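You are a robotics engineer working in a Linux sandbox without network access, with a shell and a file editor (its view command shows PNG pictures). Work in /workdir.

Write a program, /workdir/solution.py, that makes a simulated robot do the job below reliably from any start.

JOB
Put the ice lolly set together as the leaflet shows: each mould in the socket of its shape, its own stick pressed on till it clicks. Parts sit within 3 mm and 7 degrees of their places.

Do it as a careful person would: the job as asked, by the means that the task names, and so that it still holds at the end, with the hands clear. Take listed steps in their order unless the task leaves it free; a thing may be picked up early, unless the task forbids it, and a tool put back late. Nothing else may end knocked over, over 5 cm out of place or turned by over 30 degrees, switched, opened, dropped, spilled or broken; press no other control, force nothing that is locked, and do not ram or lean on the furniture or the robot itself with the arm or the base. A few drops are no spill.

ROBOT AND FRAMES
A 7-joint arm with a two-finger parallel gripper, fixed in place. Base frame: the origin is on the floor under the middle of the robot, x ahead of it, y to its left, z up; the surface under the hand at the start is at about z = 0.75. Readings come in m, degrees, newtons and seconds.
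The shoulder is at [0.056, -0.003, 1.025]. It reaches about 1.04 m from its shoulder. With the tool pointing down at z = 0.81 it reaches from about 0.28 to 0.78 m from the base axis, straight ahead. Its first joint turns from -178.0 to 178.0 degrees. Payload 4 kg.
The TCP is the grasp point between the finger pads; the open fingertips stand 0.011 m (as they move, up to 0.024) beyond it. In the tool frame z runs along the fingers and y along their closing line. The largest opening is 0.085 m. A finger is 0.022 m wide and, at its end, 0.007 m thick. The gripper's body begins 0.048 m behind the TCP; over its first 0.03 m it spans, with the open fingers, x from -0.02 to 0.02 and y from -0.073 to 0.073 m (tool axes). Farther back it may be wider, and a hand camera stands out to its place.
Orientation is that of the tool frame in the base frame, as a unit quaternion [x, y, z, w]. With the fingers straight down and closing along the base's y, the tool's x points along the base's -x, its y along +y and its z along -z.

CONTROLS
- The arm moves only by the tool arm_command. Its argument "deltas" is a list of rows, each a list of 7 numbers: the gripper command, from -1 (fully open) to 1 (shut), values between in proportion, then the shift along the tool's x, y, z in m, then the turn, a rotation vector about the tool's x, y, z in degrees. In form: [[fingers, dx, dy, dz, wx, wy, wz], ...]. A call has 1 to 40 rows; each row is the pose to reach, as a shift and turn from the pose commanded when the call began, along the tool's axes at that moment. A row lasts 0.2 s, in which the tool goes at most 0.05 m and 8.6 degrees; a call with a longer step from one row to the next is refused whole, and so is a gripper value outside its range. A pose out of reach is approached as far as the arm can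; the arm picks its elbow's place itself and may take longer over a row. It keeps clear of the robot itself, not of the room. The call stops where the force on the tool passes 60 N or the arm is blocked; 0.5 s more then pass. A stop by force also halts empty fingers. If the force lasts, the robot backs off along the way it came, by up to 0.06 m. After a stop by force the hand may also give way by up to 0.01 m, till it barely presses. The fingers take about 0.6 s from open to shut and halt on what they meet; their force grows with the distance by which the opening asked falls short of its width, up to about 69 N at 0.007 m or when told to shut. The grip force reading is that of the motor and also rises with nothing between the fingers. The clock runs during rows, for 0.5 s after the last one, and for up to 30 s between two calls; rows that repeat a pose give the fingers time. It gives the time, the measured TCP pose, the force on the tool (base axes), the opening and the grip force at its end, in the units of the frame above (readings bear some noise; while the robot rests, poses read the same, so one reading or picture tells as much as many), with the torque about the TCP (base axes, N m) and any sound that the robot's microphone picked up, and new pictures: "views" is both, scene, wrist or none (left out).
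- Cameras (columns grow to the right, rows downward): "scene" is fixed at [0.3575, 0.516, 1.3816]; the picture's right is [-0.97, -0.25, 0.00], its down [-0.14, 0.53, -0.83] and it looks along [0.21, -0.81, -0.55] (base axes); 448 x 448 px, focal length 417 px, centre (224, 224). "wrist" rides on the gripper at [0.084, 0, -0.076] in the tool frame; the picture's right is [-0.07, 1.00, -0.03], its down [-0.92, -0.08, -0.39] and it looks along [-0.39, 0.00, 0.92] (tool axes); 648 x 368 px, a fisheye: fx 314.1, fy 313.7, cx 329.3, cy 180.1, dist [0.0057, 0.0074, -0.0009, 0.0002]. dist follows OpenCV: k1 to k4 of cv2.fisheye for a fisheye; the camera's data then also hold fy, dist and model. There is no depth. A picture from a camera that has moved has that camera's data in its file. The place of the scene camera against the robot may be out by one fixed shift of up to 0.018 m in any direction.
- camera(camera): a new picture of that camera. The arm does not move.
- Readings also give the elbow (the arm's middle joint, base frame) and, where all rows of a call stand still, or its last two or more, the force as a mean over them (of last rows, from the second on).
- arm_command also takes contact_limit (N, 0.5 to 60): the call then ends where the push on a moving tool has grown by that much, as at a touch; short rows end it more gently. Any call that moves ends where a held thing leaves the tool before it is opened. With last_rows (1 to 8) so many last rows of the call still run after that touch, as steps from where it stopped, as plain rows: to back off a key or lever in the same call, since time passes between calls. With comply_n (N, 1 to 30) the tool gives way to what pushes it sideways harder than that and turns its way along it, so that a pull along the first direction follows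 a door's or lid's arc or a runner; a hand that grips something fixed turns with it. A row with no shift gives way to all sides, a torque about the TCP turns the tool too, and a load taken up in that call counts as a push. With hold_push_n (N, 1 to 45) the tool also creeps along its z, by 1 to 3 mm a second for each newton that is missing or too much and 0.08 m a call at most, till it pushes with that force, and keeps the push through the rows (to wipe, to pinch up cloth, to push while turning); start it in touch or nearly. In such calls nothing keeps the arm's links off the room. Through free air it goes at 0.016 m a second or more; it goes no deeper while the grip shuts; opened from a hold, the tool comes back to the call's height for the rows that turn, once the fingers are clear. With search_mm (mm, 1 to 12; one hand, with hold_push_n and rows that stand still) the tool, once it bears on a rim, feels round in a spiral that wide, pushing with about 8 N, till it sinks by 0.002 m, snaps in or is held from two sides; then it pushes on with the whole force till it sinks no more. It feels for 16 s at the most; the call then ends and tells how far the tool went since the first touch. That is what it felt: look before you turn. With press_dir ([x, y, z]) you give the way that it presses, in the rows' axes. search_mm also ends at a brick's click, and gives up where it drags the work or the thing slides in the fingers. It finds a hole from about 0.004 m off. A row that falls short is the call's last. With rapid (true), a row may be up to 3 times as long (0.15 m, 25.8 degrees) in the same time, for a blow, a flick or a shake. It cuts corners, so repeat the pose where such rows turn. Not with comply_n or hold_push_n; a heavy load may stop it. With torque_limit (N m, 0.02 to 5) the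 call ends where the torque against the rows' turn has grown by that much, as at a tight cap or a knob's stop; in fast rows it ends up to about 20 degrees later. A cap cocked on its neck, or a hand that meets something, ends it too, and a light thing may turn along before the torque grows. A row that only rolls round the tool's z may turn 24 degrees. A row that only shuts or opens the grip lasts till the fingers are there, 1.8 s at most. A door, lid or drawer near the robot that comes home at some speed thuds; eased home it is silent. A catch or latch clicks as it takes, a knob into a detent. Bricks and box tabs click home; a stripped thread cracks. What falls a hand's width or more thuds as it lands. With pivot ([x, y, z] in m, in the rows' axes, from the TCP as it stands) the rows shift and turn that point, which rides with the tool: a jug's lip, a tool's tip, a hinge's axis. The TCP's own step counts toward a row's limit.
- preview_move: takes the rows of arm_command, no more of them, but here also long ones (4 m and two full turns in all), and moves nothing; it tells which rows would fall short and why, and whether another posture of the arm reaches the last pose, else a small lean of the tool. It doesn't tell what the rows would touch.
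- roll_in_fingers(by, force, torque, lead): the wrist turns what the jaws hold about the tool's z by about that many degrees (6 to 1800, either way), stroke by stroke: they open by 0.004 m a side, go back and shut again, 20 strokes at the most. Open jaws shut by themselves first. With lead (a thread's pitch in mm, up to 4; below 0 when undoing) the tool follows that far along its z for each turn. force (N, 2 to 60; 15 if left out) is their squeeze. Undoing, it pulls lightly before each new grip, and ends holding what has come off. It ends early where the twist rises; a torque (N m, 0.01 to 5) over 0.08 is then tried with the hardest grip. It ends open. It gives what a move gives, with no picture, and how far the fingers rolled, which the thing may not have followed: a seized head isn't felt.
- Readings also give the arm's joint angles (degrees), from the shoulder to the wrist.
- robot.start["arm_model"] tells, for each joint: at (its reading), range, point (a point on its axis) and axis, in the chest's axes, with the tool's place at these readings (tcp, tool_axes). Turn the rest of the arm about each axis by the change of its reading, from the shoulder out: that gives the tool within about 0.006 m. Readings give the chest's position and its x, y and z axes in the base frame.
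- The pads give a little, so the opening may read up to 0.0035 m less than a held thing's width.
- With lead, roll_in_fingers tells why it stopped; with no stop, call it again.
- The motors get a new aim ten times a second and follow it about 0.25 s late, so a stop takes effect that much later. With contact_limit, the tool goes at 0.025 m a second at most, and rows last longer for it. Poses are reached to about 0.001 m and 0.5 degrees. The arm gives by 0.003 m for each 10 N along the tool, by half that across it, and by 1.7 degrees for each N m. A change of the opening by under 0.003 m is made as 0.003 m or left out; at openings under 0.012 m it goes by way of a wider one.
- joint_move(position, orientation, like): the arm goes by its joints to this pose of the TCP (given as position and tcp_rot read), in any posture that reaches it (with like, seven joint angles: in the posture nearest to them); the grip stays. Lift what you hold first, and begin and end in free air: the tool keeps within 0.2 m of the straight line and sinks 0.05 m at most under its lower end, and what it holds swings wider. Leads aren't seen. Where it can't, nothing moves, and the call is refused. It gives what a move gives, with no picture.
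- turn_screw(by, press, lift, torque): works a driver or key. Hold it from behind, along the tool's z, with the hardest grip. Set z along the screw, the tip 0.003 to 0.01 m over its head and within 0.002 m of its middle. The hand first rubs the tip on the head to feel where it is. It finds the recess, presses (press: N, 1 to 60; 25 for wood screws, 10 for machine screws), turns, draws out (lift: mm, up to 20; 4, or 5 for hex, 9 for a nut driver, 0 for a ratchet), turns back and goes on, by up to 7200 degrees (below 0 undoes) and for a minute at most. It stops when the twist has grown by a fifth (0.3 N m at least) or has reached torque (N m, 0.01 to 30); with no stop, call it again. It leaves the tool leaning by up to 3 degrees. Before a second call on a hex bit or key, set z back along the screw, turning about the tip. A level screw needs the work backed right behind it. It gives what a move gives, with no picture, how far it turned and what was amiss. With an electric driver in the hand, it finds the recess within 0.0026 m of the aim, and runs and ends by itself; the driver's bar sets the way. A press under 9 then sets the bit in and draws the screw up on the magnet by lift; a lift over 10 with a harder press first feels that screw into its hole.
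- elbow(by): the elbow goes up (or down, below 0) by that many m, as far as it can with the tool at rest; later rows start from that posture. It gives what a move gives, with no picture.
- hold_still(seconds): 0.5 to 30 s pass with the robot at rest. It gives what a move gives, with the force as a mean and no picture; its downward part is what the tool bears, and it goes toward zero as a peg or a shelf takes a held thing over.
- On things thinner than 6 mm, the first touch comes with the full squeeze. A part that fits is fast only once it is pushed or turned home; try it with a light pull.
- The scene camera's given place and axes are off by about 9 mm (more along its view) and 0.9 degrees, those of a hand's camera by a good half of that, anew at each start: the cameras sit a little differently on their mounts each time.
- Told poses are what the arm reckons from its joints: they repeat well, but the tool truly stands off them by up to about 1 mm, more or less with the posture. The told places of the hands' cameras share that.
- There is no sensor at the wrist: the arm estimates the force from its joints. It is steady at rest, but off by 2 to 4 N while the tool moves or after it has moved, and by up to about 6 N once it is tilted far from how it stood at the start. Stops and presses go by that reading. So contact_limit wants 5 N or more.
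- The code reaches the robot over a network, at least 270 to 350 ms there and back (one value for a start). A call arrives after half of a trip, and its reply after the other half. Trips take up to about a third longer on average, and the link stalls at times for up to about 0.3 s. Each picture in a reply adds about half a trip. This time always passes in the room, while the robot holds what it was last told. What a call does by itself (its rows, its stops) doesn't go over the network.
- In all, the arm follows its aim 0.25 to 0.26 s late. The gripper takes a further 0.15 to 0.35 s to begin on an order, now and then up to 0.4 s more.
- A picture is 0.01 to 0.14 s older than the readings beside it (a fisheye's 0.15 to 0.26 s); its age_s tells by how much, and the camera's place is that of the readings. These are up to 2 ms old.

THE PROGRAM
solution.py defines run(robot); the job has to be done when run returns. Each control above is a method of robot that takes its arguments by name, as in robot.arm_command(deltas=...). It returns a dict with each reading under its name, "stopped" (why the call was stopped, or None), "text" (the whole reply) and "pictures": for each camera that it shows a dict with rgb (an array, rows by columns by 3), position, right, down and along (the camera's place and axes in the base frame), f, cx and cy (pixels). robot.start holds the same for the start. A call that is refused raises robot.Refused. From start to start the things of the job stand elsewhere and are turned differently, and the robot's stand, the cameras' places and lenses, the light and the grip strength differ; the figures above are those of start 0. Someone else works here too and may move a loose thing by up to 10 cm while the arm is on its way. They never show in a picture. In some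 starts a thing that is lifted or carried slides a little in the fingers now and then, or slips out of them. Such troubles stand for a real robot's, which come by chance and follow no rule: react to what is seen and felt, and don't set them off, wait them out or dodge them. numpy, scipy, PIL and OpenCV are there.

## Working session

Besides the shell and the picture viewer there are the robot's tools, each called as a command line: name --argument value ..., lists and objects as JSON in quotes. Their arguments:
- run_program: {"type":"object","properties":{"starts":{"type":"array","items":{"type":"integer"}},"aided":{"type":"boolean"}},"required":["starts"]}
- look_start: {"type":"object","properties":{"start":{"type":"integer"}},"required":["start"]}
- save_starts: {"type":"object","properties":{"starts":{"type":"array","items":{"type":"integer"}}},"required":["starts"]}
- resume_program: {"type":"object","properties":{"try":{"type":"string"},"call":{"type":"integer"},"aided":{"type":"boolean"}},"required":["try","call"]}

Start 0 reads:
clock: 0.0
position: [0.3151, -0.3768, 1.0004]
tcp_rot: [-0.001, 1.0, 0.0, 0.0]
ft_force: [0.0, 0.0, 0.0]
ft_torque: [0.0, 0.0, 0.0]
gripper_width: 0.0853
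gripper_force: 0.0
joint angles: [-52.3, 22.0, 5.5, 87.5, -2.2, 70.6, -121.8]
elbow: [0.1529, -0.1291, 1.415]
chest position: [-0.0002, 0.0, 1.0248]
chest axes: [[1.0, 0.0004, 0.0], [-0.0004, 1.0, 0.0], [0.0, 0.0, 1.0]]
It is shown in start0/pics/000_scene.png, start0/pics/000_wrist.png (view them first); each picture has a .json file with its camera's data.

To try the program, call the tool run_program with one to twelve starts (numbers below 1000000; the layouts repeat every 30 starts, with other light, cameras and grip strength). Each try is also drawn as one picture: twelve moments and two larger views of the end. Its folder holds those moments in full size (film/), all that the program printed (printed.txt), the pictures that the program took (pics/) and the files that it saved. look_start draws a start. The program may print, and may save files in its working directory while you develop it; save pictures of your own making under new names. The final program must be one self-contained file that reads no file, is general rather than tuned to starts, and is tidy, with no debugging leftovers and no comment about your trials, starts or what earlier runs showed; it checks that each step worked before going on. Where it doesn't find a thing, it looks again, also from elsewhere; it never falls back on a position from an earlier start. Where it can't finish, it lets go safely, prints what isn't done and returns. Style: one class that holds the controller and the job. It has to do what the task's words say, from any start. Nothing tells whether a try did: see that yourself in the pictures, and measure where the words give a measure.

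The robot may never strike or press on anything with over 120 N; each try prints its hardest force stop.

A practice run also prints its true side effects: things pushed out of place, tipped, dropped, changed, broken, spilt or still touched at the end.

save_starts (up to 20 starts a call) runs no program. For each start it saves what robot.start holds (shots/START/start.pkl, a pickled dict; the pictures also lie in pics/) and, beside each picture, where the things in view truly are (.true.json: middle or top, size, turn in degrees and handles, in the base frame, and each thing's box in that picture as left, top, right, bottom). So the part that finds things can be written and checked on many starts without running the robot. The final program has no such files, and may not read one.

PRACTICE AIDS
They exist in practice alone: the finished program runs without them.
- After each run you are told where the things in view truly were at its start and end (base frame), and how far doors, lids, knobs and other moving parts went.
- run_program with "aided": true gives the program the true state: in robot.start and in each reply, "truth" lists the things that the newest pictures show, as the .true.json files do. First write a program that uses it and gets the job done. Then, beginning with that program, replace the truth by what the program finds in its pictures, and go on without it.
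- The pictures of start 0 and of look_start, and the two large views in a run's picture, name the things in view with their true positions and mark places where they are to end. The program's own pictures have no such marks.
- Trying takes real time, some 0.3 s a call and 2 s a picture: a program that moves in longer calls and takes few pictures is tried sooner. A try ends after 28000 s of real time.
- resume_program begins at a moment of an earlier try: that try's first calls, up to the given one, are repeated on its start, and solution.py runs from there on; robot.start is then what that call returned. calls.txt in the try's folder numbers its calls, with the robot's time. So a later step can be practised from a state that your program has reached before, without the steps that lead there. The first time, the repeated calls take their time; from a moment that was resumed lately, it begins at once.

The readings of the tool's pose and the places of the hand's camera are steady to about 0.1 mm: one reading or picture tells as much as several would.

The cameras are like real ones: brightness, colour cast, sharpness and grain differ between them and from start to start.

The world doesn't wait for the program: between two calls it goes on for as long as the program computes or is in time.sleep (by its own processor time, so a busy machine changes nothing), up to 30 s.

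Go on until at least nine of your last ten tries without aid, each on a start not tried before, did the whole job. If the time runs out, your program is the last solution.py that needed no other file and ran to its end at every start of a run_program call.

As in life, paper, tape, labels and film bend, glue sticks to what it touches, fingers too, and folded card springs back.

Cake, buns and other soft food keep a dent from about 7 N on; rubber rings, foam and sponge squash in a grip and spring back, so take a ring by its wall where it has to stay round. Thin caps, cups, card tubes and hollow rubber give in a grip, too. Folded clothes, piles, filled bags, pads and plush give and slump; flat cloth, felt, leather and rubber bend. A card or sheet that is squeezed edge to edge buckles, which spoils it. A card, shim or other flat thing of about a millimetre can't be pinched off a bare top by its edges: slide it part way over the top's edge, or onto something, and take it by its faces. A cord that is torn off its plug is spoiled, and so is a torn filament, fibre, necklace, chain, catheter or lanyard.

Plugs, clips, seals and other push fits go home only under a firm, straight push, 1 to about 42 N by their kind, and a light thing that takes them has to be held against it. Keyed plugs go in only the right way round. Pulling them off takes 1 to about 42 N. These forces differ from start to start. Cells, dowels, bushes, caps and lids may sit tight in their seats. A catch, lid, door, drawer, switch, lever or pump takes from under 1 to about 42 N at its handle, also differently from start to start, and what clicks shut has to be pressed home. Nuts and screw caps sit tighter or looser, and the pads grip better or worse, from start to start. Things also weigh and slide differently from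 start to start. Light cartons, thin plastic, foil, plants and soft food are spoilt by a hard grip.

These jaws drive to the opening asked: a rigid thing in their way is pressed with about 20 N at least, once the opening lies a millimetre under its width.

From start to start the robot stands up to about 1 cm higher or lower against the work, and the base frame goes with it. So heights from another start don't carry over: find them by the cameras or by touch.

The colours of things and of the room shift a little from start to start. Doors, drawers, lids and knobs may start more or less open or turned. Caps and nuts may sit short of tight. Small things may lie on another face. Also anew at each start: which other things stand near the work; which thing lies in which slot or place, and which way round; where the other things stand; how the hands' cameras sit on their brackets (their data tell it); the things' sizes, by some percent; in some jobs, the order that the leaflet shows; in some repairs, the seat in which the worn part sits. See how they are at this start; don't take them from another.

```bash
cd /workdir; ls -laR . | head -50; cat start0/pics/*.json; nproc; free -g; python3 -c "import cv2, numpy, scipy; print(cv2.__version__, numpy.__version__, scipy.__version__)"
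```

```text
.:
total 16
drwxr-xr-x  4 agent agent 4096 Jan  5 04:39 .
drwxr-xr-x 22 root  root  4096 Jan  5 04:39 ..
drwxr-xr-x  2 agent agent 4096 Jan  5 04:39 pics
drwxr-xr-x  3 agent agent 4096 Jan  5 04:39 start0

./pics:
total 8
drwxr-xr-x 2 agent agent 4096 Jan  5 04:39 .
drwxr-xr-x 4 agent agent 4096 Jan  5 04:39 ..

./start0:
total 12
drwxr-xr-x 3 agent agent 4096 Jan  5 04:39 .
drwxr-xr-x 4 agent agent 4096 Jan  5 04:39 ..
drwxr-xr-x 2 agent agent 4096 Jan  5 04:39 pics

./start0/pics:
total 620
drwxr-xr-x 2 agent agent   4096 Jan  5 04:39 .
drwxr-xr-x 3 agent agent   4096 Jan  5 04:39 ..
-rw-r--r-- 1 agent agent    197 Jan  1  1970 000_scene.json
-rw-r--r-- 1 agent agent 258468 Jan  1  1970 000_scene.png
-rw-r--r-- 1 agent agent    274 Jan  1  1970 000_wrist.json
-rw-r--r-- 1 agent agent 355773 Jan  1  1970 000_wrist.png
{"position": [0.3575, 0.516, 1.3816], "right": [-0.9674, -0.2531, 0.0], "down": [-0.1397, 0.5341, -0.8338], "along": [0.211, -0.8066, -0.5521], "f": 416.7, "cx": 224.0, "cy": 224.0, "age_s": 0.111}{"position": [0.2309, -0.3765, 1.0766], "right": [0.0697, 0.9972, 0.0272], "down": [0.9178, -0.0748, 0.39], "along": [0.3909, -0.0023, -0.9204], "f": 314.1, "cx": 329.3, "cy": 180.1, "fy": 313.7, "dist": [0.0057, 0.0074, -0.0009, 0.0002], "model": "fisheye", "age_s": 0.209}2
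               total        used        free      shared  buff/cache   available
Mem:               3           0           3           0           0           3
Swap:              0           0           0
4.12.0 2.3.5 1.16.1
```

View /workdir/start0/pics/000_scene.png

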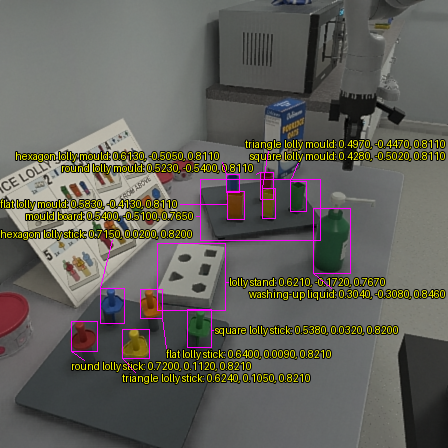

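View /workdir/start0/pics/000_wrist.png

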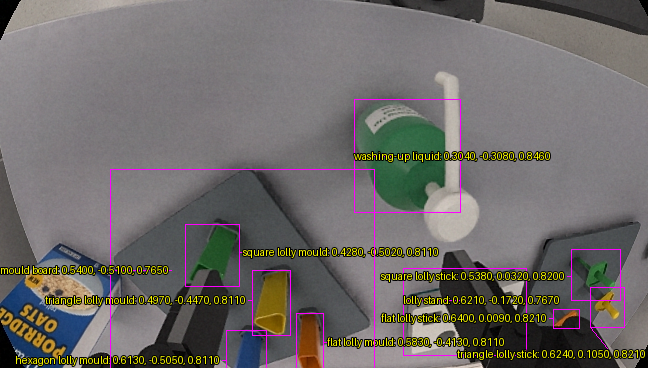

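save_starts --starts '[0,1,2,3,4,5,6,7,8,9,10,11,12,13,14,15,16,17,18,19]'

```text
shots/0: start.pkl, pics/000_scene.true.json, pics/000_wrist.true.json
shots/1: start.pkl, pics/000_scene.true.json, pics/000_wrist.true.json
shots/2: start.pkl, pics/000_scene.true.json, pics/000_wrist.true.json
shots/3: start.pkl, pics/000_scene.true.json, pics/000_wrist.true.json
shots/4: start.pkl, pics/000_scene.true.json, pics/000_wrist.true.json
shots/5: start.pkl, pics/000_scene.true.json, pics/000_wrist.true.json
shots/6: start.pkl, pics/000_scene.true.json, pics/000_wrist.true.json
shots/7: start.pkl, pics/000_scene.true.json, pics/000_wrist.true.json
shots/8: start.pkl, pics/000_scene.true.json, pics/000_wrist.true.json
shots/9: start.pkl, pics/000_scene.true.json, pics/000_wrist.true.json
shots/10: start.pkl, pics/000_scene.true.json, pics/000_wrist.true.json
shots/11: start.pkl, pics/000_scene.true.json, pics/000_wrist.true.json
shots/12: start.pkl, pics/000_scene.true.json, pics/000_wrist.true.json
shots/13: start.pkl, pics/000_scene.true.json, pics/000_wrist.true.json
shots/14: start.pkl, pics/000_scene.true.json, pics/000_wrist.true.json
shots/15: start.pkl, pics/000_scene.true.json, pics/000_wrist.true.json
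shots/16: start.pkl, pics/000_scene.true.json, pics/000_wrist.true.json
shots/17: start.pkl, pics/000_scene.true.json, pics/000_wrist.true.json
shots/18: start.pkl, pics/000_scene.true.json, pics/000_wrist.true.json
shots/19: start.pkl, pics/000_scene.true.json, pics/000_wrist.true.json
```

look_start --start 1

```text
clock: 0.0
position: [0.2886, -0.358, 1.0601]
tcp_rot: [0.0, 1.0, 0.0, 0.0]
ft_force: [0.0, 0.0, 0.0]
ft_torque: [0.0, 0.0, 0.0]
gripper_width: 0.0853
gripper_force: 0.1
joint angles: [-55.7, 16.0, 2.6, 85.0, -0.7, 79.0, -121.7]
elbow: [0.121, -0.0989, 1.4289]
chest position: [0.0002, -0.0002, 1.0248]
chest axes: [[1.0, -0.0002, 0.0], [0.0002, 1.0, 0.0], [0.0, 0.0, 1.0]]
pictures: runs/002_start1/pics/000_scene.png, runs/002_start1/pics/000_wrist.png
```

```bash
cd /workdir; cat shots/0/pics/000_scene.true.json; echo; python3 -c "
import pickle
d=pickle.load(open('shots/0/start.pkl','rb'))
for k,v in d.items():
    if k!='pictures': print(k,v)
for k,v in d['pictures'].items():
    print(k,{a:(b if a!='rgb' else b.shape) for a,b in v.items()})
"; ls shots/0/pics
```

```text
{"time_s": 0.0, "things": [{"name": "lolly stand", "centre": [0.621, -0.172, 0.767], "size": [0.184, 0.115, 0.033], "yaw": 95.0, "tilt": 0, "foot_top_z": [0.75, 0.783], "box": [157, 243, 225, 310]}, {"name": "round lolly mould", "centre": [0.523, -0.54, 0.811], "size": [0.035, 0.035, 0.082], "yaw": 76.0, "tilt": 0, "foot_top_z": [0.77, 0.852], "box": [260, 172, 273, 199]}, {"name": "square lolly mould", "centre": [0.428, -0.502, 0.811], "size": [0.031, 0.031, 0.082], "yaw": -128.0, "tilt": 0, "foot_top_z": [0.77, 0.852], "box": [290, 181, 306, 211]}, {"name": "flat lolly mould", "centre": [0.583, -0.413, 0.811], "size": [0.044, 0.025, 0.082], "yaw": -175.0, "tilt": 0, "foot_top_z": [0.77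, 0.852], "box": [227, 191, 244, 219]}, {"name": "hexagon lolly mould", "centre": [0.613, -0.505, 0.811], "size": [0.035, 0.033, 0.082], "yaw": 23.0, "tilt": 0, "foot_top_z": [0.77, 0.852], "box": [226, 174, 239, 192]}, {"name": "triangle lolly mould", "centre": [0.497, -0.447, 0.811], "size": [0.035, 0.03, 0.082], "yaw": 167.0, "tilt": 0, "foot_top_z": [0.77, 0.852], "box": [262, 188, 275, 218]}, {"name": "round lolly stick", "centre": [0.72, 0.112, 0.821], "size": [0.042, 0.042, 0.092], "yaw": 88.0, "tilt": 0, "foot_top_z": [0.775, 0.867], "box": [71, 321, 97, 351]}, {"name": "square lolly stick", "centre": [0.538, 0.032, 0.82], "size": [0.038, 0.038, 0.092], "yaw": 94.0, "tilt": 7, "foot_top_z": [0.772, 0.868], "box": [187, 309, 211, 347]}, {"name": "flat lolly stick", "centre": [0.64, 0.009, 0.821], "size": [0.052, 0.033, 0.092], "yaw": 128.0, "tilt": 0, "foot_top_z": [0.775, 0.867], "box": [140, 289, 162, 318]}, {"name": "hexagon lolly stick", "centre": [0.715, 0.02, 0.82], "size": [0.042, 0.04, 0.092], "yaw": 152.0, "tilt": 7, "foot_top_z": [0.772, 0.869], "box": [100, 288, 124, 323]}, {"name": "triangle lolly stick", "centre": [0.624, 0.105, 0.821], "size": [0.042, 0.036, 0.092], "yaw": 68.0, "tilt": 0, "foot_top_z": [0.775, 0.867], "box": [122, 329, 149, 358]}, {"name": "washing-up liquid", "centre": [0.304, -0.308, 0.846], "size": [0.072, 0.115, 0.191], "yaw": -86.0, "tilt": 0, "foot_top_z": [0.75, 0.941], "box": [313, 208, 350, 273]}, {"name": "mould board", "centre": [0.54, -0.51, 0.765], "size": [0.269, 0.298, 0.03], "yaw": 117.0, "tilt": 0, "foot_top_z": [0.75, 0.78], "box": [200, 179, 320, 240]}]}
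stopped None
text clock: 0.0
position: [0.3151, -0.3768, 1.0004]
tcp_rot: [-0.001, 1.0, 0.0, 0.0]
ft_force: [0.0, 0.0, 0.0]
ft_torque: [0.0, 0.0, 0.0]
gripper_width: 0.0853
gripper_force: 0.0
joint angles: [-52.3, 22.0, 5.5, 87.5, -2.2, 70.6, -121.8]
elbow: [0.1529, -0.1291, 1.415]
chest position: [-0.0002, 0.0, 1.0248]
chest axes: [[1.0, 0.0004, 0.0], [-0.0004, 1.0, 0.0], [0.0, 0.0, 1.0]]
clock 0.0
position [0.3151, -0.3768, 1.0004]
tcp_rot [-0.001, 1.0, 0.0, 0.0]
ft_force [0.0, 0.0, 0.0]
ft_torque [0.0, 0.0, 0.0]
gripper_width 0.0853
gripper_force 0.0
joint angles [-52.3, 22.0, 5.5, 87.5, -2.2, 70.6, -121.8]
elbow [0.1529, -0.1291, 1.415]
chest position [-0.0002, 0.0, 1.0248]
chest axes [[1.0, 0.0004, 0.0], [-0.0004, 1.0, 0.0], [0.0, 0.0, 1.0]]
arm_model {'at': [-52.29, 22.04, 5.49, 87.48, -2.17, 70.56, -121.84], 'range': [[-175.0, 175.0], [-126.0, 126.0], [-175.0, 175.0], [2.0, 145.0], [-175.0, 175.0], [-117.0, 117.0], [-175.0, 175.0]], 'point': [[0.06, 0.0, -0.1284], [0.0557, -0.0033, 0.0], [0.099, -0.0696, 0.195], [0.1526, -0.1287, 0.3898], [0.2618, -0.2921, 0.3202], [0.3148, -0.3769, 0.285], [0.3149, -0.3768, 0.1176]], 'axis': [[0.0, 0.0, 1.0], [0.7912, 0.6116, 0.0], [-0.2295, 0.2969, -0.9269], [0.8418, 0.5386, -0.0359], [-0.4982, 0.8008, 0.3325], [0.849, 0.5283, -0.0003], [0.0001, 0.0004, 1.0]], 'slides': [False, False, False, False, False, False, False], 'tcp': [0.3149, -0.3769, -0.0245], 'tool_axes': [[-1.0, -0.0009, 0.0001], [-0.0009, 1.0, -0.0004], [-0.0001, -0.0004, -1.0]]}
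scene {'position': array([0.3575, 0.516 , 1.3816]), 'right': array([-0.9674, -0.2531,  0.    ]), 'down': array([-0.1397,  0.5341, -0.8338]), 'along': array([ 0.211 , -0.8066, -0.5521]), 'f': 416.7, 'cx': 224.0, 'cy': 224.0, 'age_s': 0.111, 'rgb': (448, 448, 3)}
wrist {'position': array([ 0.2309, -0.3765,  1.0766]), 'right': array([0.0697, 0.9972, 0.0272]), 'down': array([ 0.9178, -0.0748,  0.39  ]), 'along': array([ 0.3909, -0.0023, -0.9204]), 'f': 314.1, 'cx': 329.3, 'cy': 180.1, 'fy': 313.7, 'dist': array([ 0.0057,  0.0074, -0.0009,  0.0002]), 'model': 'fisheye', 'age_s': 0.209, 'rgb': (368, 648, 3)}
000_scene.json
000_scene.png
000_scene.true.json
000_wrist.json
000_wrist.png
000_wrist.true.json
```

```bash
cd /workdir; mkdir -p v; python3 -c "
import pickle,cv2,numpy as np
ims=[]
for i in range(6):
    d=pickle.load(open(f'shots/{i}/start.pkl','rb'))
    ims.append(cv2.resize(d['pictures']['scene']['rgb'][:,:,::-1],None,fx=1.4,fy=1.4,interpolation=cv2.INTER_CUBIC))
cv2.imwrite('v/a.png',np.vstack([np.hstack(ims[:3]),np.hstack(ims[3:])]))
"
```

```text
(no output)
```

View /workdir/v/a.png

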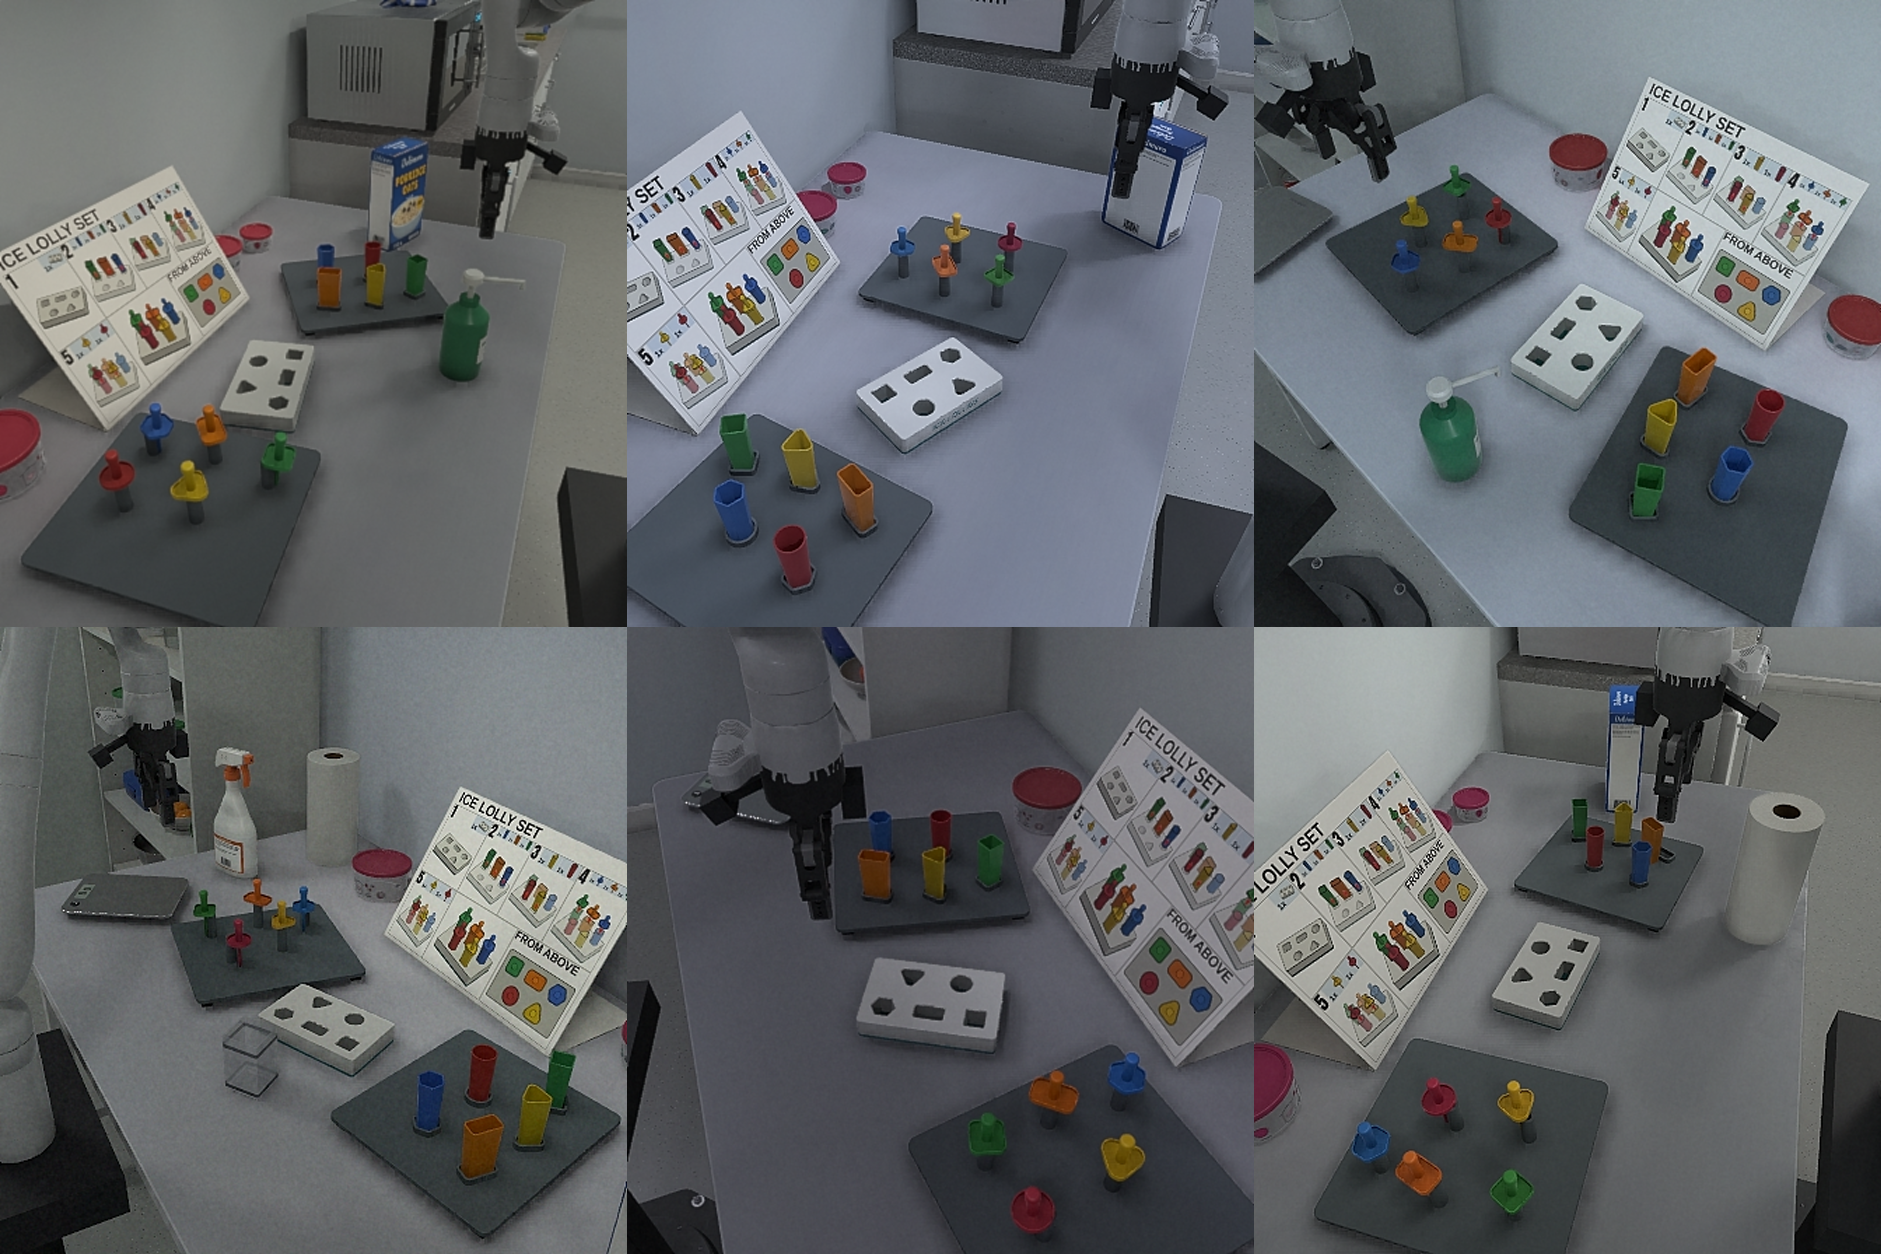

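save_starts --starts '[20,21,22,23,24,25,26,27,28,29,30,31,32,33,34,35,36,37,38,39]'

```text
shots/20: start.pkl, pics/000_scene.true.json, pics/000_wrist.true.json
shots/21: start.pkl, pics/000_scene.true.json, pics/000_wrist.true.json
shots/22: start.pkl, pics/000_scene.true.json, pics/000_wrist.true.json
shots/23: start.pkl, pics/000_scene.true.json, pics/000_wrist.true.json
shots/24: start.pkl, pics/000_scene.true.json, pics/000_wrist.true.json
shots/25: start.pkl, pics/000_scene.true.json, pics/000_wrist.true.json
shots/26: start.pkl, pics/000_scene.true.json, pics/000_wrist.true.json
shots/27: start.pkl, pics/000_scene.true.json, pics/000_wrist.true.json
shots/28: start.pkl, pics/000_scene.true.json, pics/000_wrist.true.json
shots/29: start.pkl, pics/000_scene.true.json, pics/000_wrist.true.json
shots/30: start.pkl, pics/000_scene.true.json, pics/000_wrist.true.json
shots/31: start.pkl, pics/000_scene.true.json, pics/000_wrist.true.json
shots/32: start.pkl, pics/000_scene.true.json, pics/000_wrist.true.json
shots/33: start.pkl, pics/000_scene.true.json, pics/000_wrist.true.json
shots/34: start.pkl, pics/000_scene.true.json, pics/000_wrist.true.json
shots/35: start.pkl, pics/000_scene.true.json, pics/000_wrist.true.json
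shots/36: start.pkl, pics/000_scene.true.json, pics/000_wrist.true.json
shots/37: start.pkl, pics/000_scene.true.json, pics/000_wrist.true.json
shots/38: start.pkl, pics/000_scene.true.json, pics/000_wrist.true.json
shots/39: start.pkl, pics/000_scene.true.json, pics/000_wrist.true.json
```

```bash
cd /workdir; python3 -c "
import pickle,cv2,numpy as np
ims=[]
for i in range(6,30):
    d=pickle.load(open(f'shots/{i}/start.pkl','rb'))
    im=d['pictures']['scene']['rgb'][:,:,::-1].copy()
    cv2.putText(im,str(i),(5,20),0,0.7,(0,255,255),2)
    ims.append(im)
cv2.imwrite('v/a.png',np.vstack([np.hstack(ims[k:k+4]) for k in (0,4,8)]))
cv2.imwrite('v/b.png',np.vstack([np.hstack(ims[k:k+4]) for k in (12,16,20)]))
"
```

```text
(no output)
```

View /workdir/v/a.png

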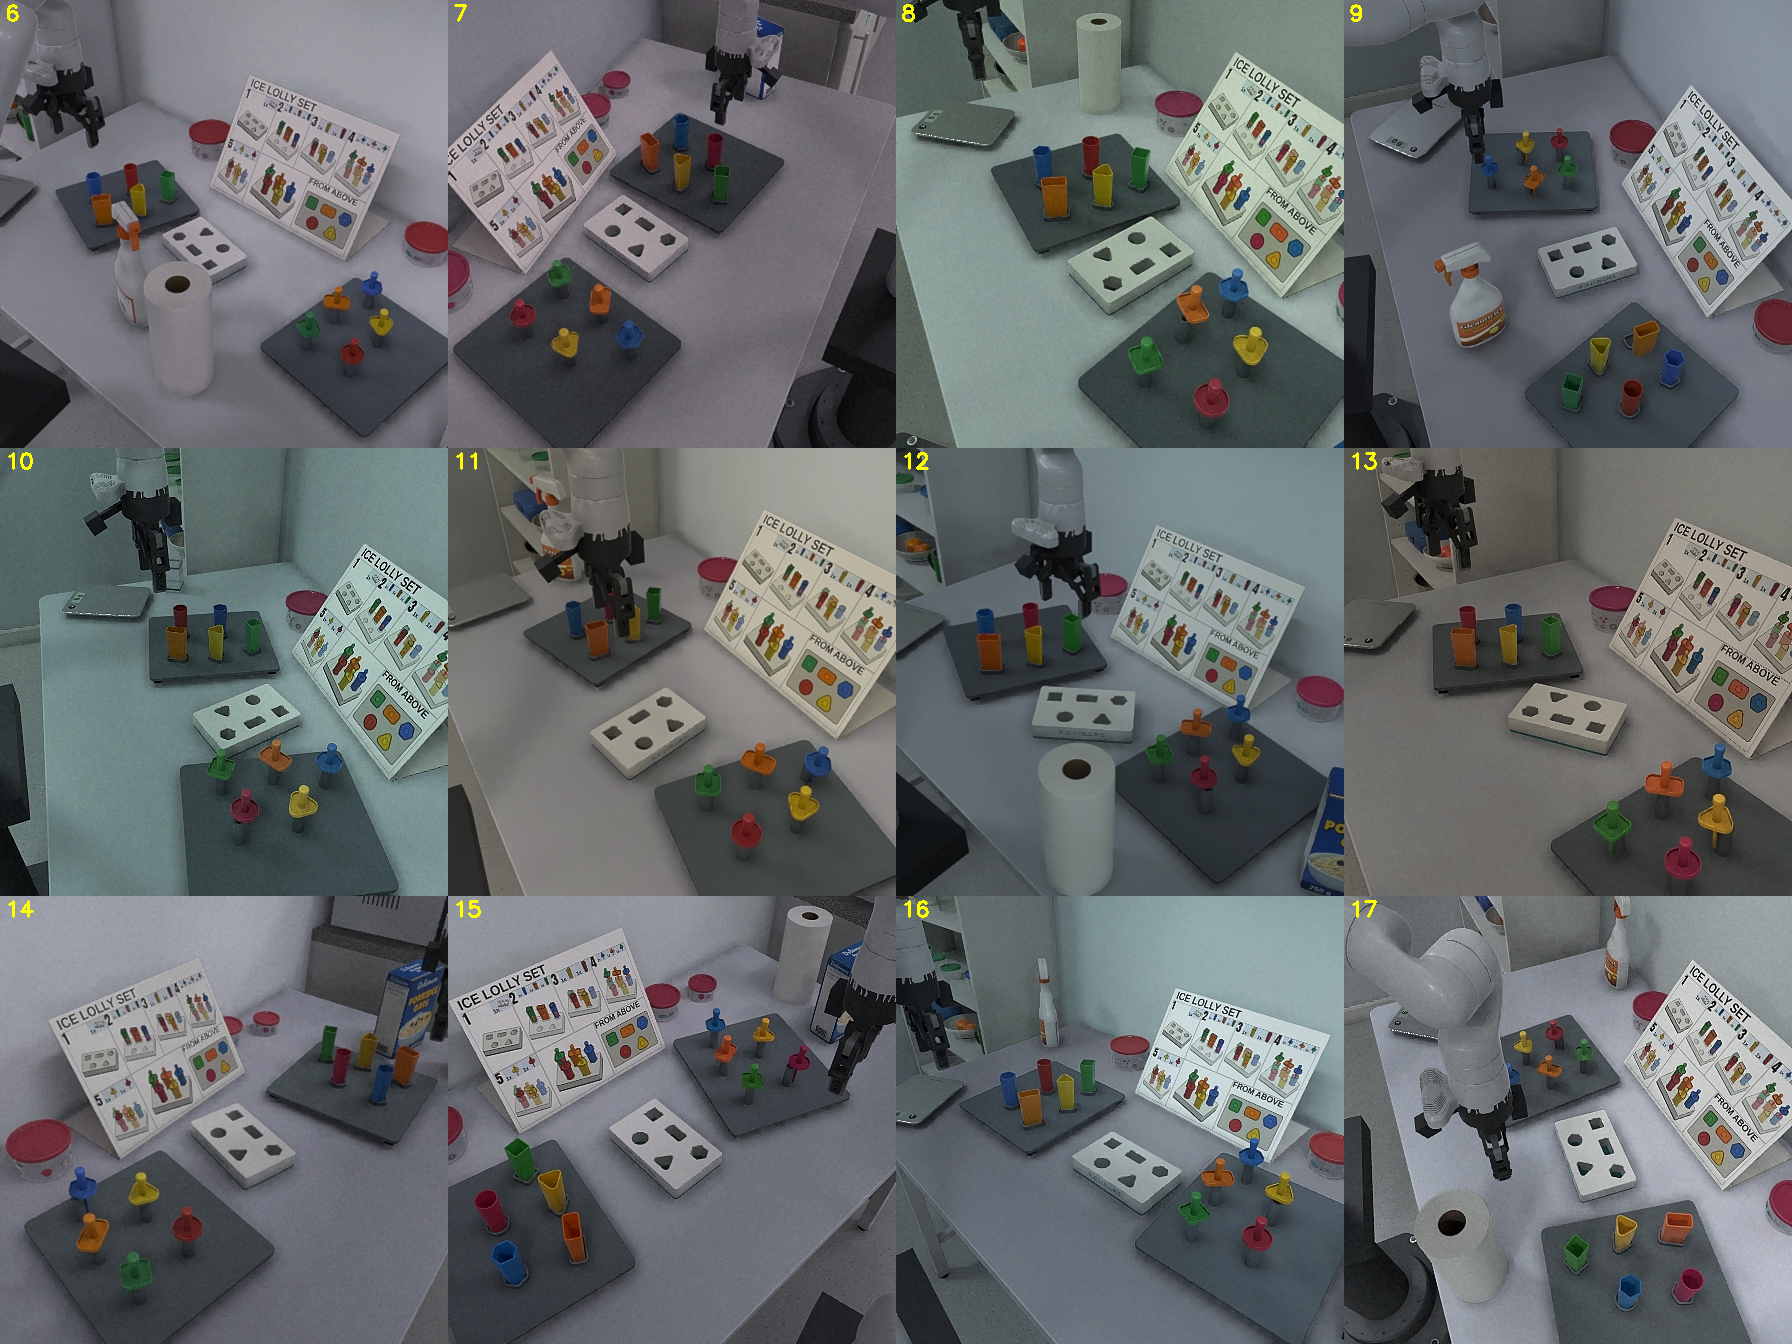

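View /workdir/v/b.png

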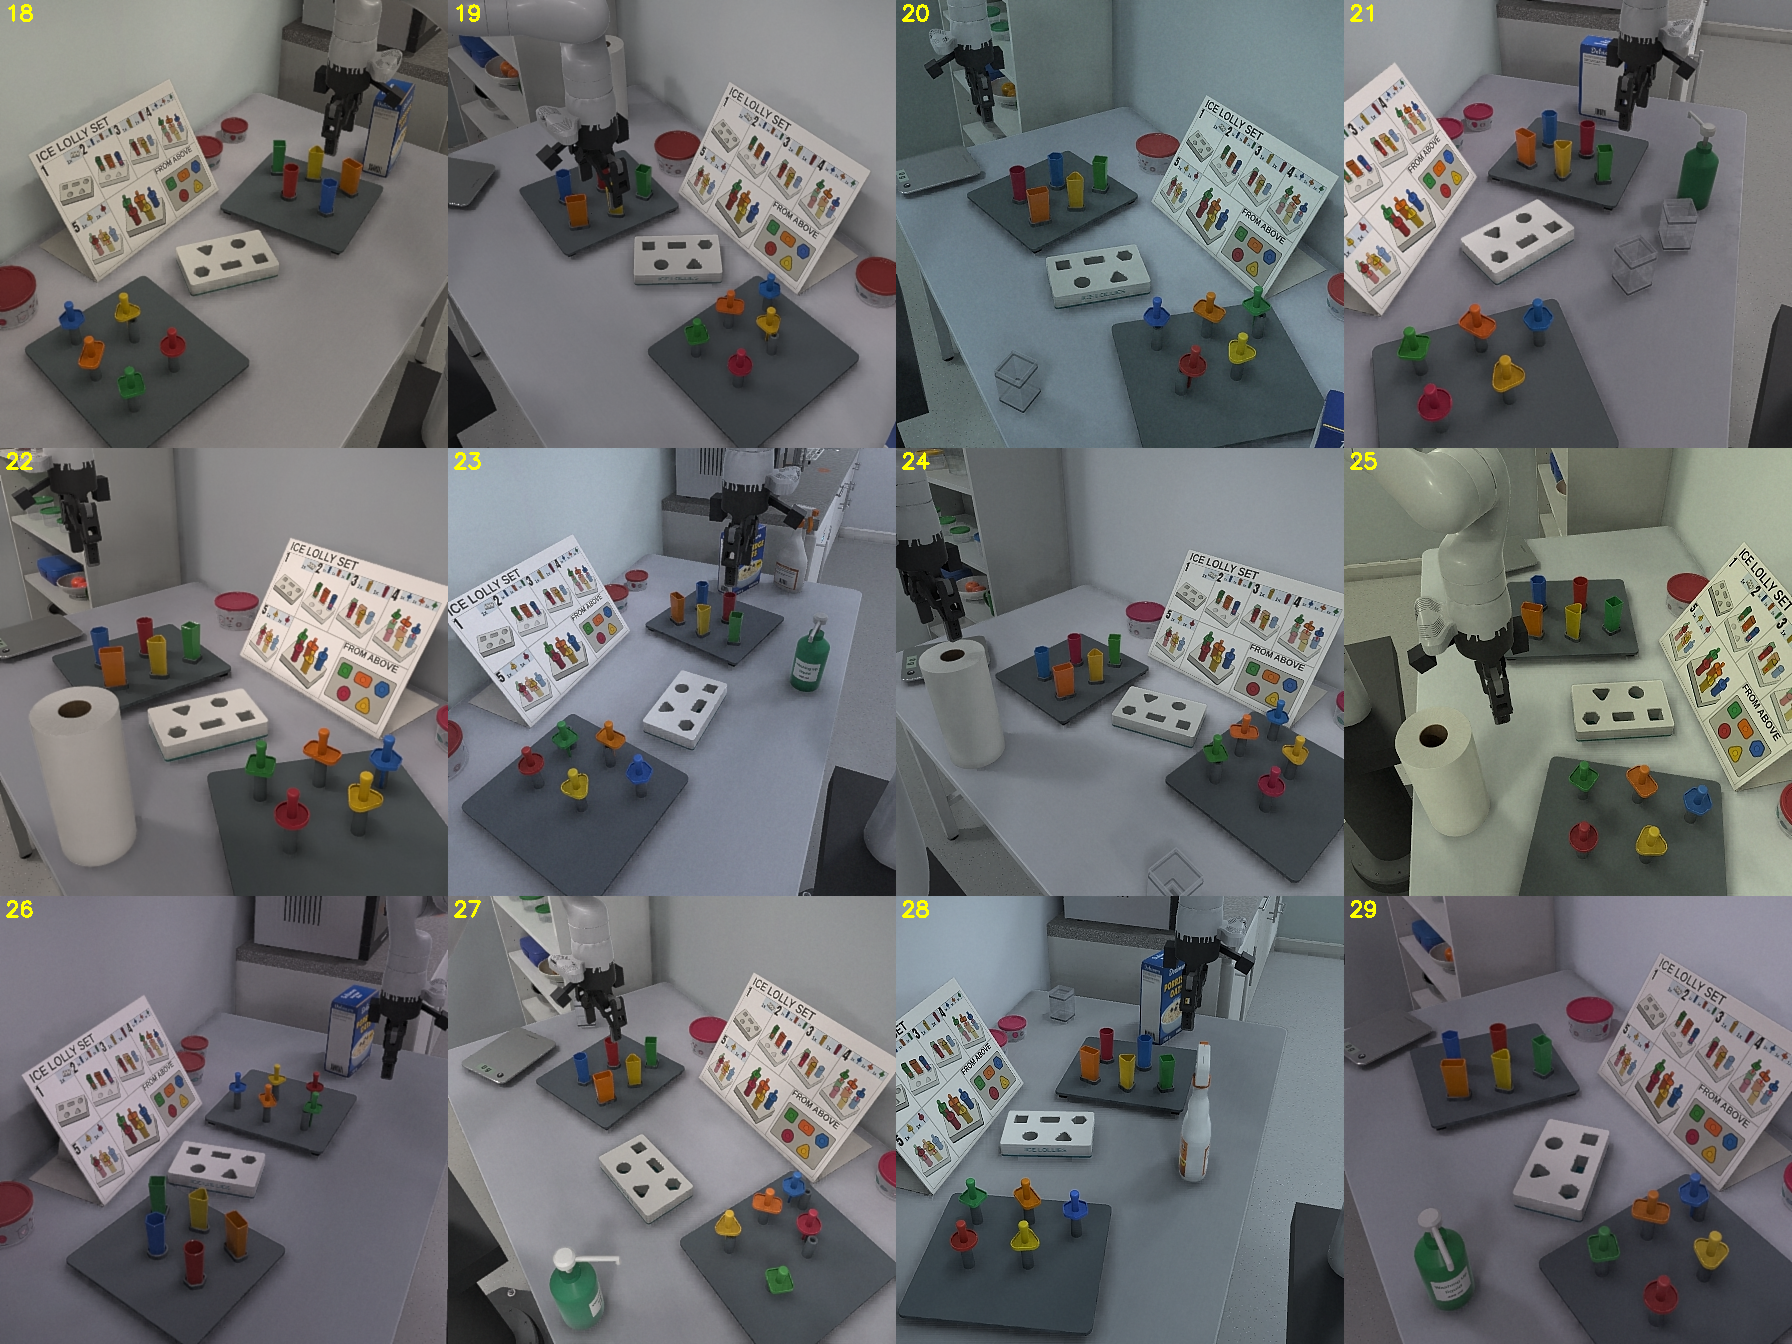

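```bash
cd /workdir; cat > tab.py <<'E'
import json,pickle,sys,numpy as np
names={}
for i in range(40):
    T={}
    for c in ('scene','wrist'):
        for t in json.load(open(f'shots/{i}/pics/000_{c}.true.json'))['things']:
            T[t['name']]=t
    d=pickle.load(open(f'shots/{i}/start.pkl','rb'))
    s=T['lolly stand']
    print(i,'tcp',d['position'],'stand',s['centre'],s['size'],s['yaw'], 'tilts',[T[f'{k} lolly stick']['tilt'] if f'{k} lolly stick' in T else None for k in 'round square flat hexagon triangle'.split()],[T[f'{k} lolly mould']['tilt'] if f'{k} lolly mould' in T else None for k in 'round square flat hexagon triangle'.split()])
    for n,t in T.items(): names.setdefault(n,[]).append((t,s))
for n,l in names.items():
    c=np.array([t['centre'] for t,s in l]); sz=np.array([t['size'] for t,s in l]); z=np.array([np.array(t['foot_top_z'])-s['foot_top_z'][0] for t,s in l])
    r=np.hypot(c[:,0],c[:,1])
    print(n,len(l),'c',c.min(0)[:2],c.max(0)[:2],'r %.2f %.2f'%(r.min(),r.max()),'sz',sz.min(0),sz.max(0),'z',z.min(0).round(3),z.max(0).round(3))
E
python3 tab.py
```

```text
0 tcp [0.3151, -0.3768, 1.0004] stand [0.621, -0.172, 0.767] [0.184, 0.115, 0.033] 95.0 tilts [0, 7, 0, 7, 0] [0, 0, 0, 0, 0]
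1 tcp [0.2886, -0.358, 1.0601] stand [0.494, -0.188, 0.77] [0.179, 0.112, 0.032] -124.0 tilts [0, 0, 0, 0, 0] [0, 0, 0, 0, 0]
2 tcp [0.4366, -0.0307, 1.0876] stand [0.559, -0.303, 0.763] [0.204, 0.128, 0.036] -3.0 tilts [0, 1, 0, 0, 0] [0, 0, 0, 0, 0]
3 tcp [0.3857, 0.3245, 1.0276] stand [0.519, 0.002, 0.762] [0.18, 0.113, 0.032] 115.0 tilts [0, 0, 0, 0, 0] [0, 0, 0, 0, 0]
4 tcp [0.4572, 0.0499, 1.0479] stand [0.573, 0.096, 0.774] [0.185, 0.116, 0.033] 164.0 tilts [5, 0, 0, 0, 0] [0, 0, 0, 0, 0]
5 tcp [0.4489, -0.073, 1.0982] stand [0.608, -0.04, 0.76] [0.182, 0.114, 0.032] 88.0 tilts [4, 0, 6, 0, 6] [0, 0, 0, 0, 0]
6 tcp [0.4356, 0.0413, 1.0744] stand [0.587, -0.143, 0.756] [0.178, 0.111, 0.031] 71.0 tilts [0, 0, 0, 0, 0] [0, 0, 0, 0, 0]
7 tcp [0.5138, -0.0453, 1.0067] stand [0.622, 0.172, 0.759] [0.203, 0.127, 0.036] 167.0 tilts [0, 0, 0, 0, 0] [0, 0, 0, 0, 0]
8 tcp [0.4346, 0.326, 1.065] stand [0.648, 0.047, 0.77] [0.204, 0.128, 0.036] -158.0 tilts [0, 0, 6, 0, 0] [0, 0, 0, 0, 0]
9 tcp [0.4335, 0.1529, 1.0939] stand [0.639, 0.099, 0.76] [0.19, 0.119, 0.034] 10.0 tilts [0, 0, 0, 0, 3] [0, 0, 0, 0, 0]
10 tcp [0.4601, -0.013, 1.064] stand [0.599, -0.122, 0.77] [0.185, 0.116, 0.033] -170.0 tilts [5, 0, 0, 0, 0] [0, 0, 0, 0, 0]
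11 tcp [0.4498, 0.1808, 1.0254] stand [0.497, 0.167, 0.765] [0.185, 0.116, 0.033] 15.0 tilts [0, 0, 0, 7, 0] [0, 0, 0, 0, 0]
12 tcp [0.4457, -0.1135, 1.078] stand [0.511, -0.097, 0.771] [0.207, 0.129, 0.037] -53.0 tilts [6, 0, 0, 0, 0] [0, 0, 0, 0, 0]
13 tcp [0.5403, 0.0558, 1.0168] stand [0.617, -0.158, 0.76] [0.181, 0.113, 0.032] 115.0 tilts [0, 2, 0, 0, 3] [0, 0, 0, 0, 0]
14 tcp [0.3251, -0.3054, 1.0649] stand [0.626, -0.191, 0.77] [0.201, 0.126, 0.036] 150.0 tilts [0, 0, 0, 3, 0] [0, 0, 0, 0, 0]
15 tcp [0.2713, -0.2608, 1.1164] stand [0.558, -0.216, 0.778] [0.207, 0.13, 0.037] 167.0 tilts [4, 0, 0, 0, 0] [0, 0, 0, 0, 0]
16 tcp [0.3171, 0.3331, 1.045] stand [0.586, 0.11, 0.771] [0.206, 0.129, 0.036] -82.0 tilts [0, 0, 0, 0, 1] [0, 0, 0, 0, 0]
17 tcp [0.4649, -0.1706, 1.0192] stand [0.666, -0.074, 0.768] [0.197, 0.123, 0.035] -89.0 tilts [5, 0, 0, 0, 0] [0, 0, 0, 0, 0]
18 tcp [0.3902, -0.2441, 1.1085] stand [0.582, -0.188, 0.767] [0.198, 0.123, 0.035] 46.0 tilts [0, 0, 0, 0, 6] [0, 0, 0, 0, 0]
19 tcp [0.44, -0.1324, 1.0959] stand [0.636, -0.089, 0.763] [0.19, 0.118, 0.034] -36.0 tilts [0, 0, 0, 0, 0] [0, 0, 0, 0, 0]
20 tcp [0.4084, 0.2529, 1.0804] stand [0.563, 0.016, 0.759] [0.206, 0.129, 0.037] -10.0 tilts [4, 4, 0, 3, 0] [0, 0, 0, 0, 0]
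21 tcp [0.5037, -0.2039, 1.0165] stand [0.665, -0.043, 0.775] [0.193, 0.121, 0.034] 66.0 tilts [0, 0, 0, 0, 0] [0, 0, 0, 0, 0]
22 tcp [0.4559, 0.0585, 1.077] stand [0.599, -0.1, 0.76] [0.203, 0.127, 0.036] 171.0 tilts [0, 0, 0, 2, 0] [0, 0, 0, 0, 0]
23 tcp [0.4101, -0.2075, 1.0809] stand [0.487, -0.158, 0.76] [0.191, 0.12, 0.034] 85.0 tilts [0, 0, 0, 0, 0] [0, 0, 0, 0, 0]
24 tcp [0.3252, 0.3228, 1.0565] stand [0.662, 0.116, 0.769] [0.184, 0.115, 0.033] 109.0 tilts [0, 1, 0, 0, 0] [0, 0, 0, 0, 0]
25 tcp [0.3456, -0.3037, 1.0318] stand [0.612, -0.208, 0.765] [0.201, 0.126, 0.036] 165.0 tilts [0, 0, 0, 0, 0] [0, 0, 0, 0, 0]
26 tcp [0.3411, -0.3085, 1.0154] stand [0.65, -0.19, 0.768] [0.183, 0.115, 0.032] -177.0 tilts [0, 4, 0, 0, 0] [0, 0, 0, 0, 0]
27 tcp [0.5434, 0.0174, 0.9973] stand [0.468, -0.199, 0.763] [0.187, 0.117, 0.033] -94.0 tilts [0, 2, 0, 0, 2] [0, 0, 0, 0, 0]
28 tcp [0.4047, -0.1809, 1.0989] stand [0.697, -0.191, 0.763] [0.193, 0.121, 0.034] -167.0 tilts [0, 0, 0, 0, 0] [0, 0, 0, 0, 0]
29 tcp [0.2856, 0.322, 1.0792] stand [0.626, 0.192, 0.767] [0.206, 0.129, 0.037] -123.0 tilts [0, 0, 0, 5, 0] [0, 0, 0, 0, 0]
30 tcp [0.4559, -0.0629, 1.0631] stand [0.621, -0.172, 0.767] [0.184, 0.115, 0.033] 95.0 tilts [0, 7, 0, 7, 0] [0, 0, 0, 0, 0]
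31 tcp [0.2111, -0.4084, 1.0339] stand [0.494, -0.188, 0.77] [0.179, 0.112, 0.032] -124.0 tilts [0, 0, 0, 0, 0] [0, 0, 0, 0, 0]
32 tcp [0.4351, -0.1482, 1.1024] stand [0.559, -0.303, 0.763] [0.204, 0.128, 0.036] -3.0 tilts [0, 1, 0, 0, 0] [0, 0, 0, 0, 0]
33 tcp [0.5039, 0.0233, 1.0687] stand [0.519, 0.002, 0.762] [0.18, 0.113, 0.032] 115.0 tilts [0, 0, 0, 0, 0] [0, 0, 0, 0, 0]
34 tcp [0.4142, -0.3278, 1.0878] stand [0.573, 0.096, 0.774] [0.185, 0.116, 0.033] 164.0 tilts [5, 0, 0, 0, 0] [0, 0, 0, 0, 0]
35 tcp [0.4673, 0.1042, 1.0919] stand [0.608, -0.04, 0.76] [0.182, 0.114, 0.032] 88.0 tilts [3, 0, 6, 0, 6] [0, 0, 0, 0, 0]
36 tcp [0.5083, -0.1919, 1.0506] stand [0.587, -0.143, 0.756] [0.178, 0.111, 0.031] 71.0 tilts [0, 0, 0, 0, 0] [0, 0, 0, 0, 0]
37 tcp [0.5398, 0.0613, 1.0162] stand [0.622, 0.172, 0.759] [0.203, 0.127, 0.036] 167.0 tilts [0, 0, 0, 0, 0] [0, 0, 0, 0, 0]
38 tcp [0.4625, 0.2858, 1.0574] stand [0.648, 0.047, 0.77] [0.204, 0.128, 0.036] -158.0 tilts [0, 0, 6, 0, 0] [0, 0, 0, 0, 0]
39 tcp [0.5152, -0.1717, 1.0387] stand [0.639, 0.099, 0.76] [0.19, 0.119, 0.034] 10.0 tilts [0, 0, 0, 0, 0] [0, 0, 0, 0, 0]
lolly stand 40 c [ 0.468 -0.303] [0.697 0.192] r 0.51 0.72 sz [0.178 0.111 0.031] [0.207 0.13  0.037] z [0.    0.032] [0.    0.037]
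round lolly mould 40 c [ 0.488 -0.607] [0.721 0.563] r 0.56 0.83 sz [0.033 0.033 0.079] [0.039 0.039 0.092] z [0.02  0.098] [0.023 0.114]
square lolly mould 40 c [ 0.363 -0.585] [0.744 0.488] r 0.51 0.83 sz [0.03  0.03  0.079] [0.035 0.035 0.092] z [0.02  0.098] [0.023 0.114]
flat lolly mould 40 c [ 0.37  -0.563] [0.771 0.455] r 0.50 0.82 sz [0.043 0.024 0.079] [0.05  0.028 0.092] z [0.02  0.098] [0.023 0.114]
hexagon lolly mould 40 c [ 0.403 -0.602] [0.761 0.564] r 0.55 0.85 sz [0.034 0.031 0.079] [0.04  0.037 0.092] z [0.02  0.098] [0.023 0.114]
triangle lolly mould 40 c [ 0.457 -0.589] [0.675 0.455] r 0.58 0.77 sz [0.034 0.029 0.079] [0.039 0.034 0.092] z [0.02  0.098] [0.023 0.114]
round lolly stick 40 c [ 0.416 -0.561] [0.72  0.486] r 0.52 0.83 sz [0.041 0.041 0.089] [0.048 0.048 0.104] z [0.02 0.11] [0.028 0.133]
square lolly stick 40 c [ 0.448 -0.546] [0.782 0.379] r 0.51 0.82 sz [0.037 0.037 0.089] [0.043 0.043 0.104] z [0.021 0.113] [0.028 0.132]
flat lolly stick 40 c [ 0.537 -0.482] [0.714 0.389] r 0.57 0.75 sz [0.05  0.031 0.089] [0.058 0.037 0.104] z [0.02  0.113] [0.028 0.132]
hexagon lolly stick 40 c [ 0.456 -0.54 ] [0.796 0.429] r 0.49 0.85 sz [0.041 0.039 0.089] [0.047 0.045 0.104] z [0.02 0.11] [0.028 0.134]
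triangle lolly stick 40 c [ 0.482 -0.576] [0.768 0.497] r 0.57 0.80 sz [0.04  0.035 0.089] [0.047 0.041 0.104] z [0.021 0.113] [0.028 0.132]
washing-up liquid 7 c [ 0.259 -0.35 ] [ 0.401 -0.014] r 0.39 0.53 sz [0.072 0.115 0.191] [0.072 0.115 0.191] z [0.    0.191] [0.    0.191]
mould board 20 c [ 0.47 -0.51] [0.689 0.509] r 0.61 0.77 sz [0.259 0.287 0.029] [0.301 0.333 0.033] z [0.    0.029] [0.    0.034]
stick board 15 c [ 0.508 -0.478] [0.708 0.406] r 0.59 0.74 sz [0.26  0.288 0.068] [0.301 0.334 0.079] z [0.    0.068] [0.    0.079]
porridge oats box 4 c [ 0.241 -0.723] [ 0.727 -0.48 ] r 0.76 0.87 sz [0.132 0.067 0.204] [0.149 0.077 0.225] z [0.    0.204] [0.    0.225]
kitchen scale 2 c [0.377 0.573] [0.379 0.634] r 0.69 0.74 sz [0.17  0.22  0.018] [0.17  0.22  0.018] z [0.    0.018] [0.    0.018]Traceback (most recent call last):
  File "/workdir/tab.py", line 13, in <module>
    c=np.array([t['centre'] for t,s in l]); sz=np.array([t['size'] for t,s in l]); z=np.array([np.array(t['foot_top_z'])-s['foot_top_z'][0] for t,s in l])
                                                         ~^^^^^^^^
KeyError: 'size'
```

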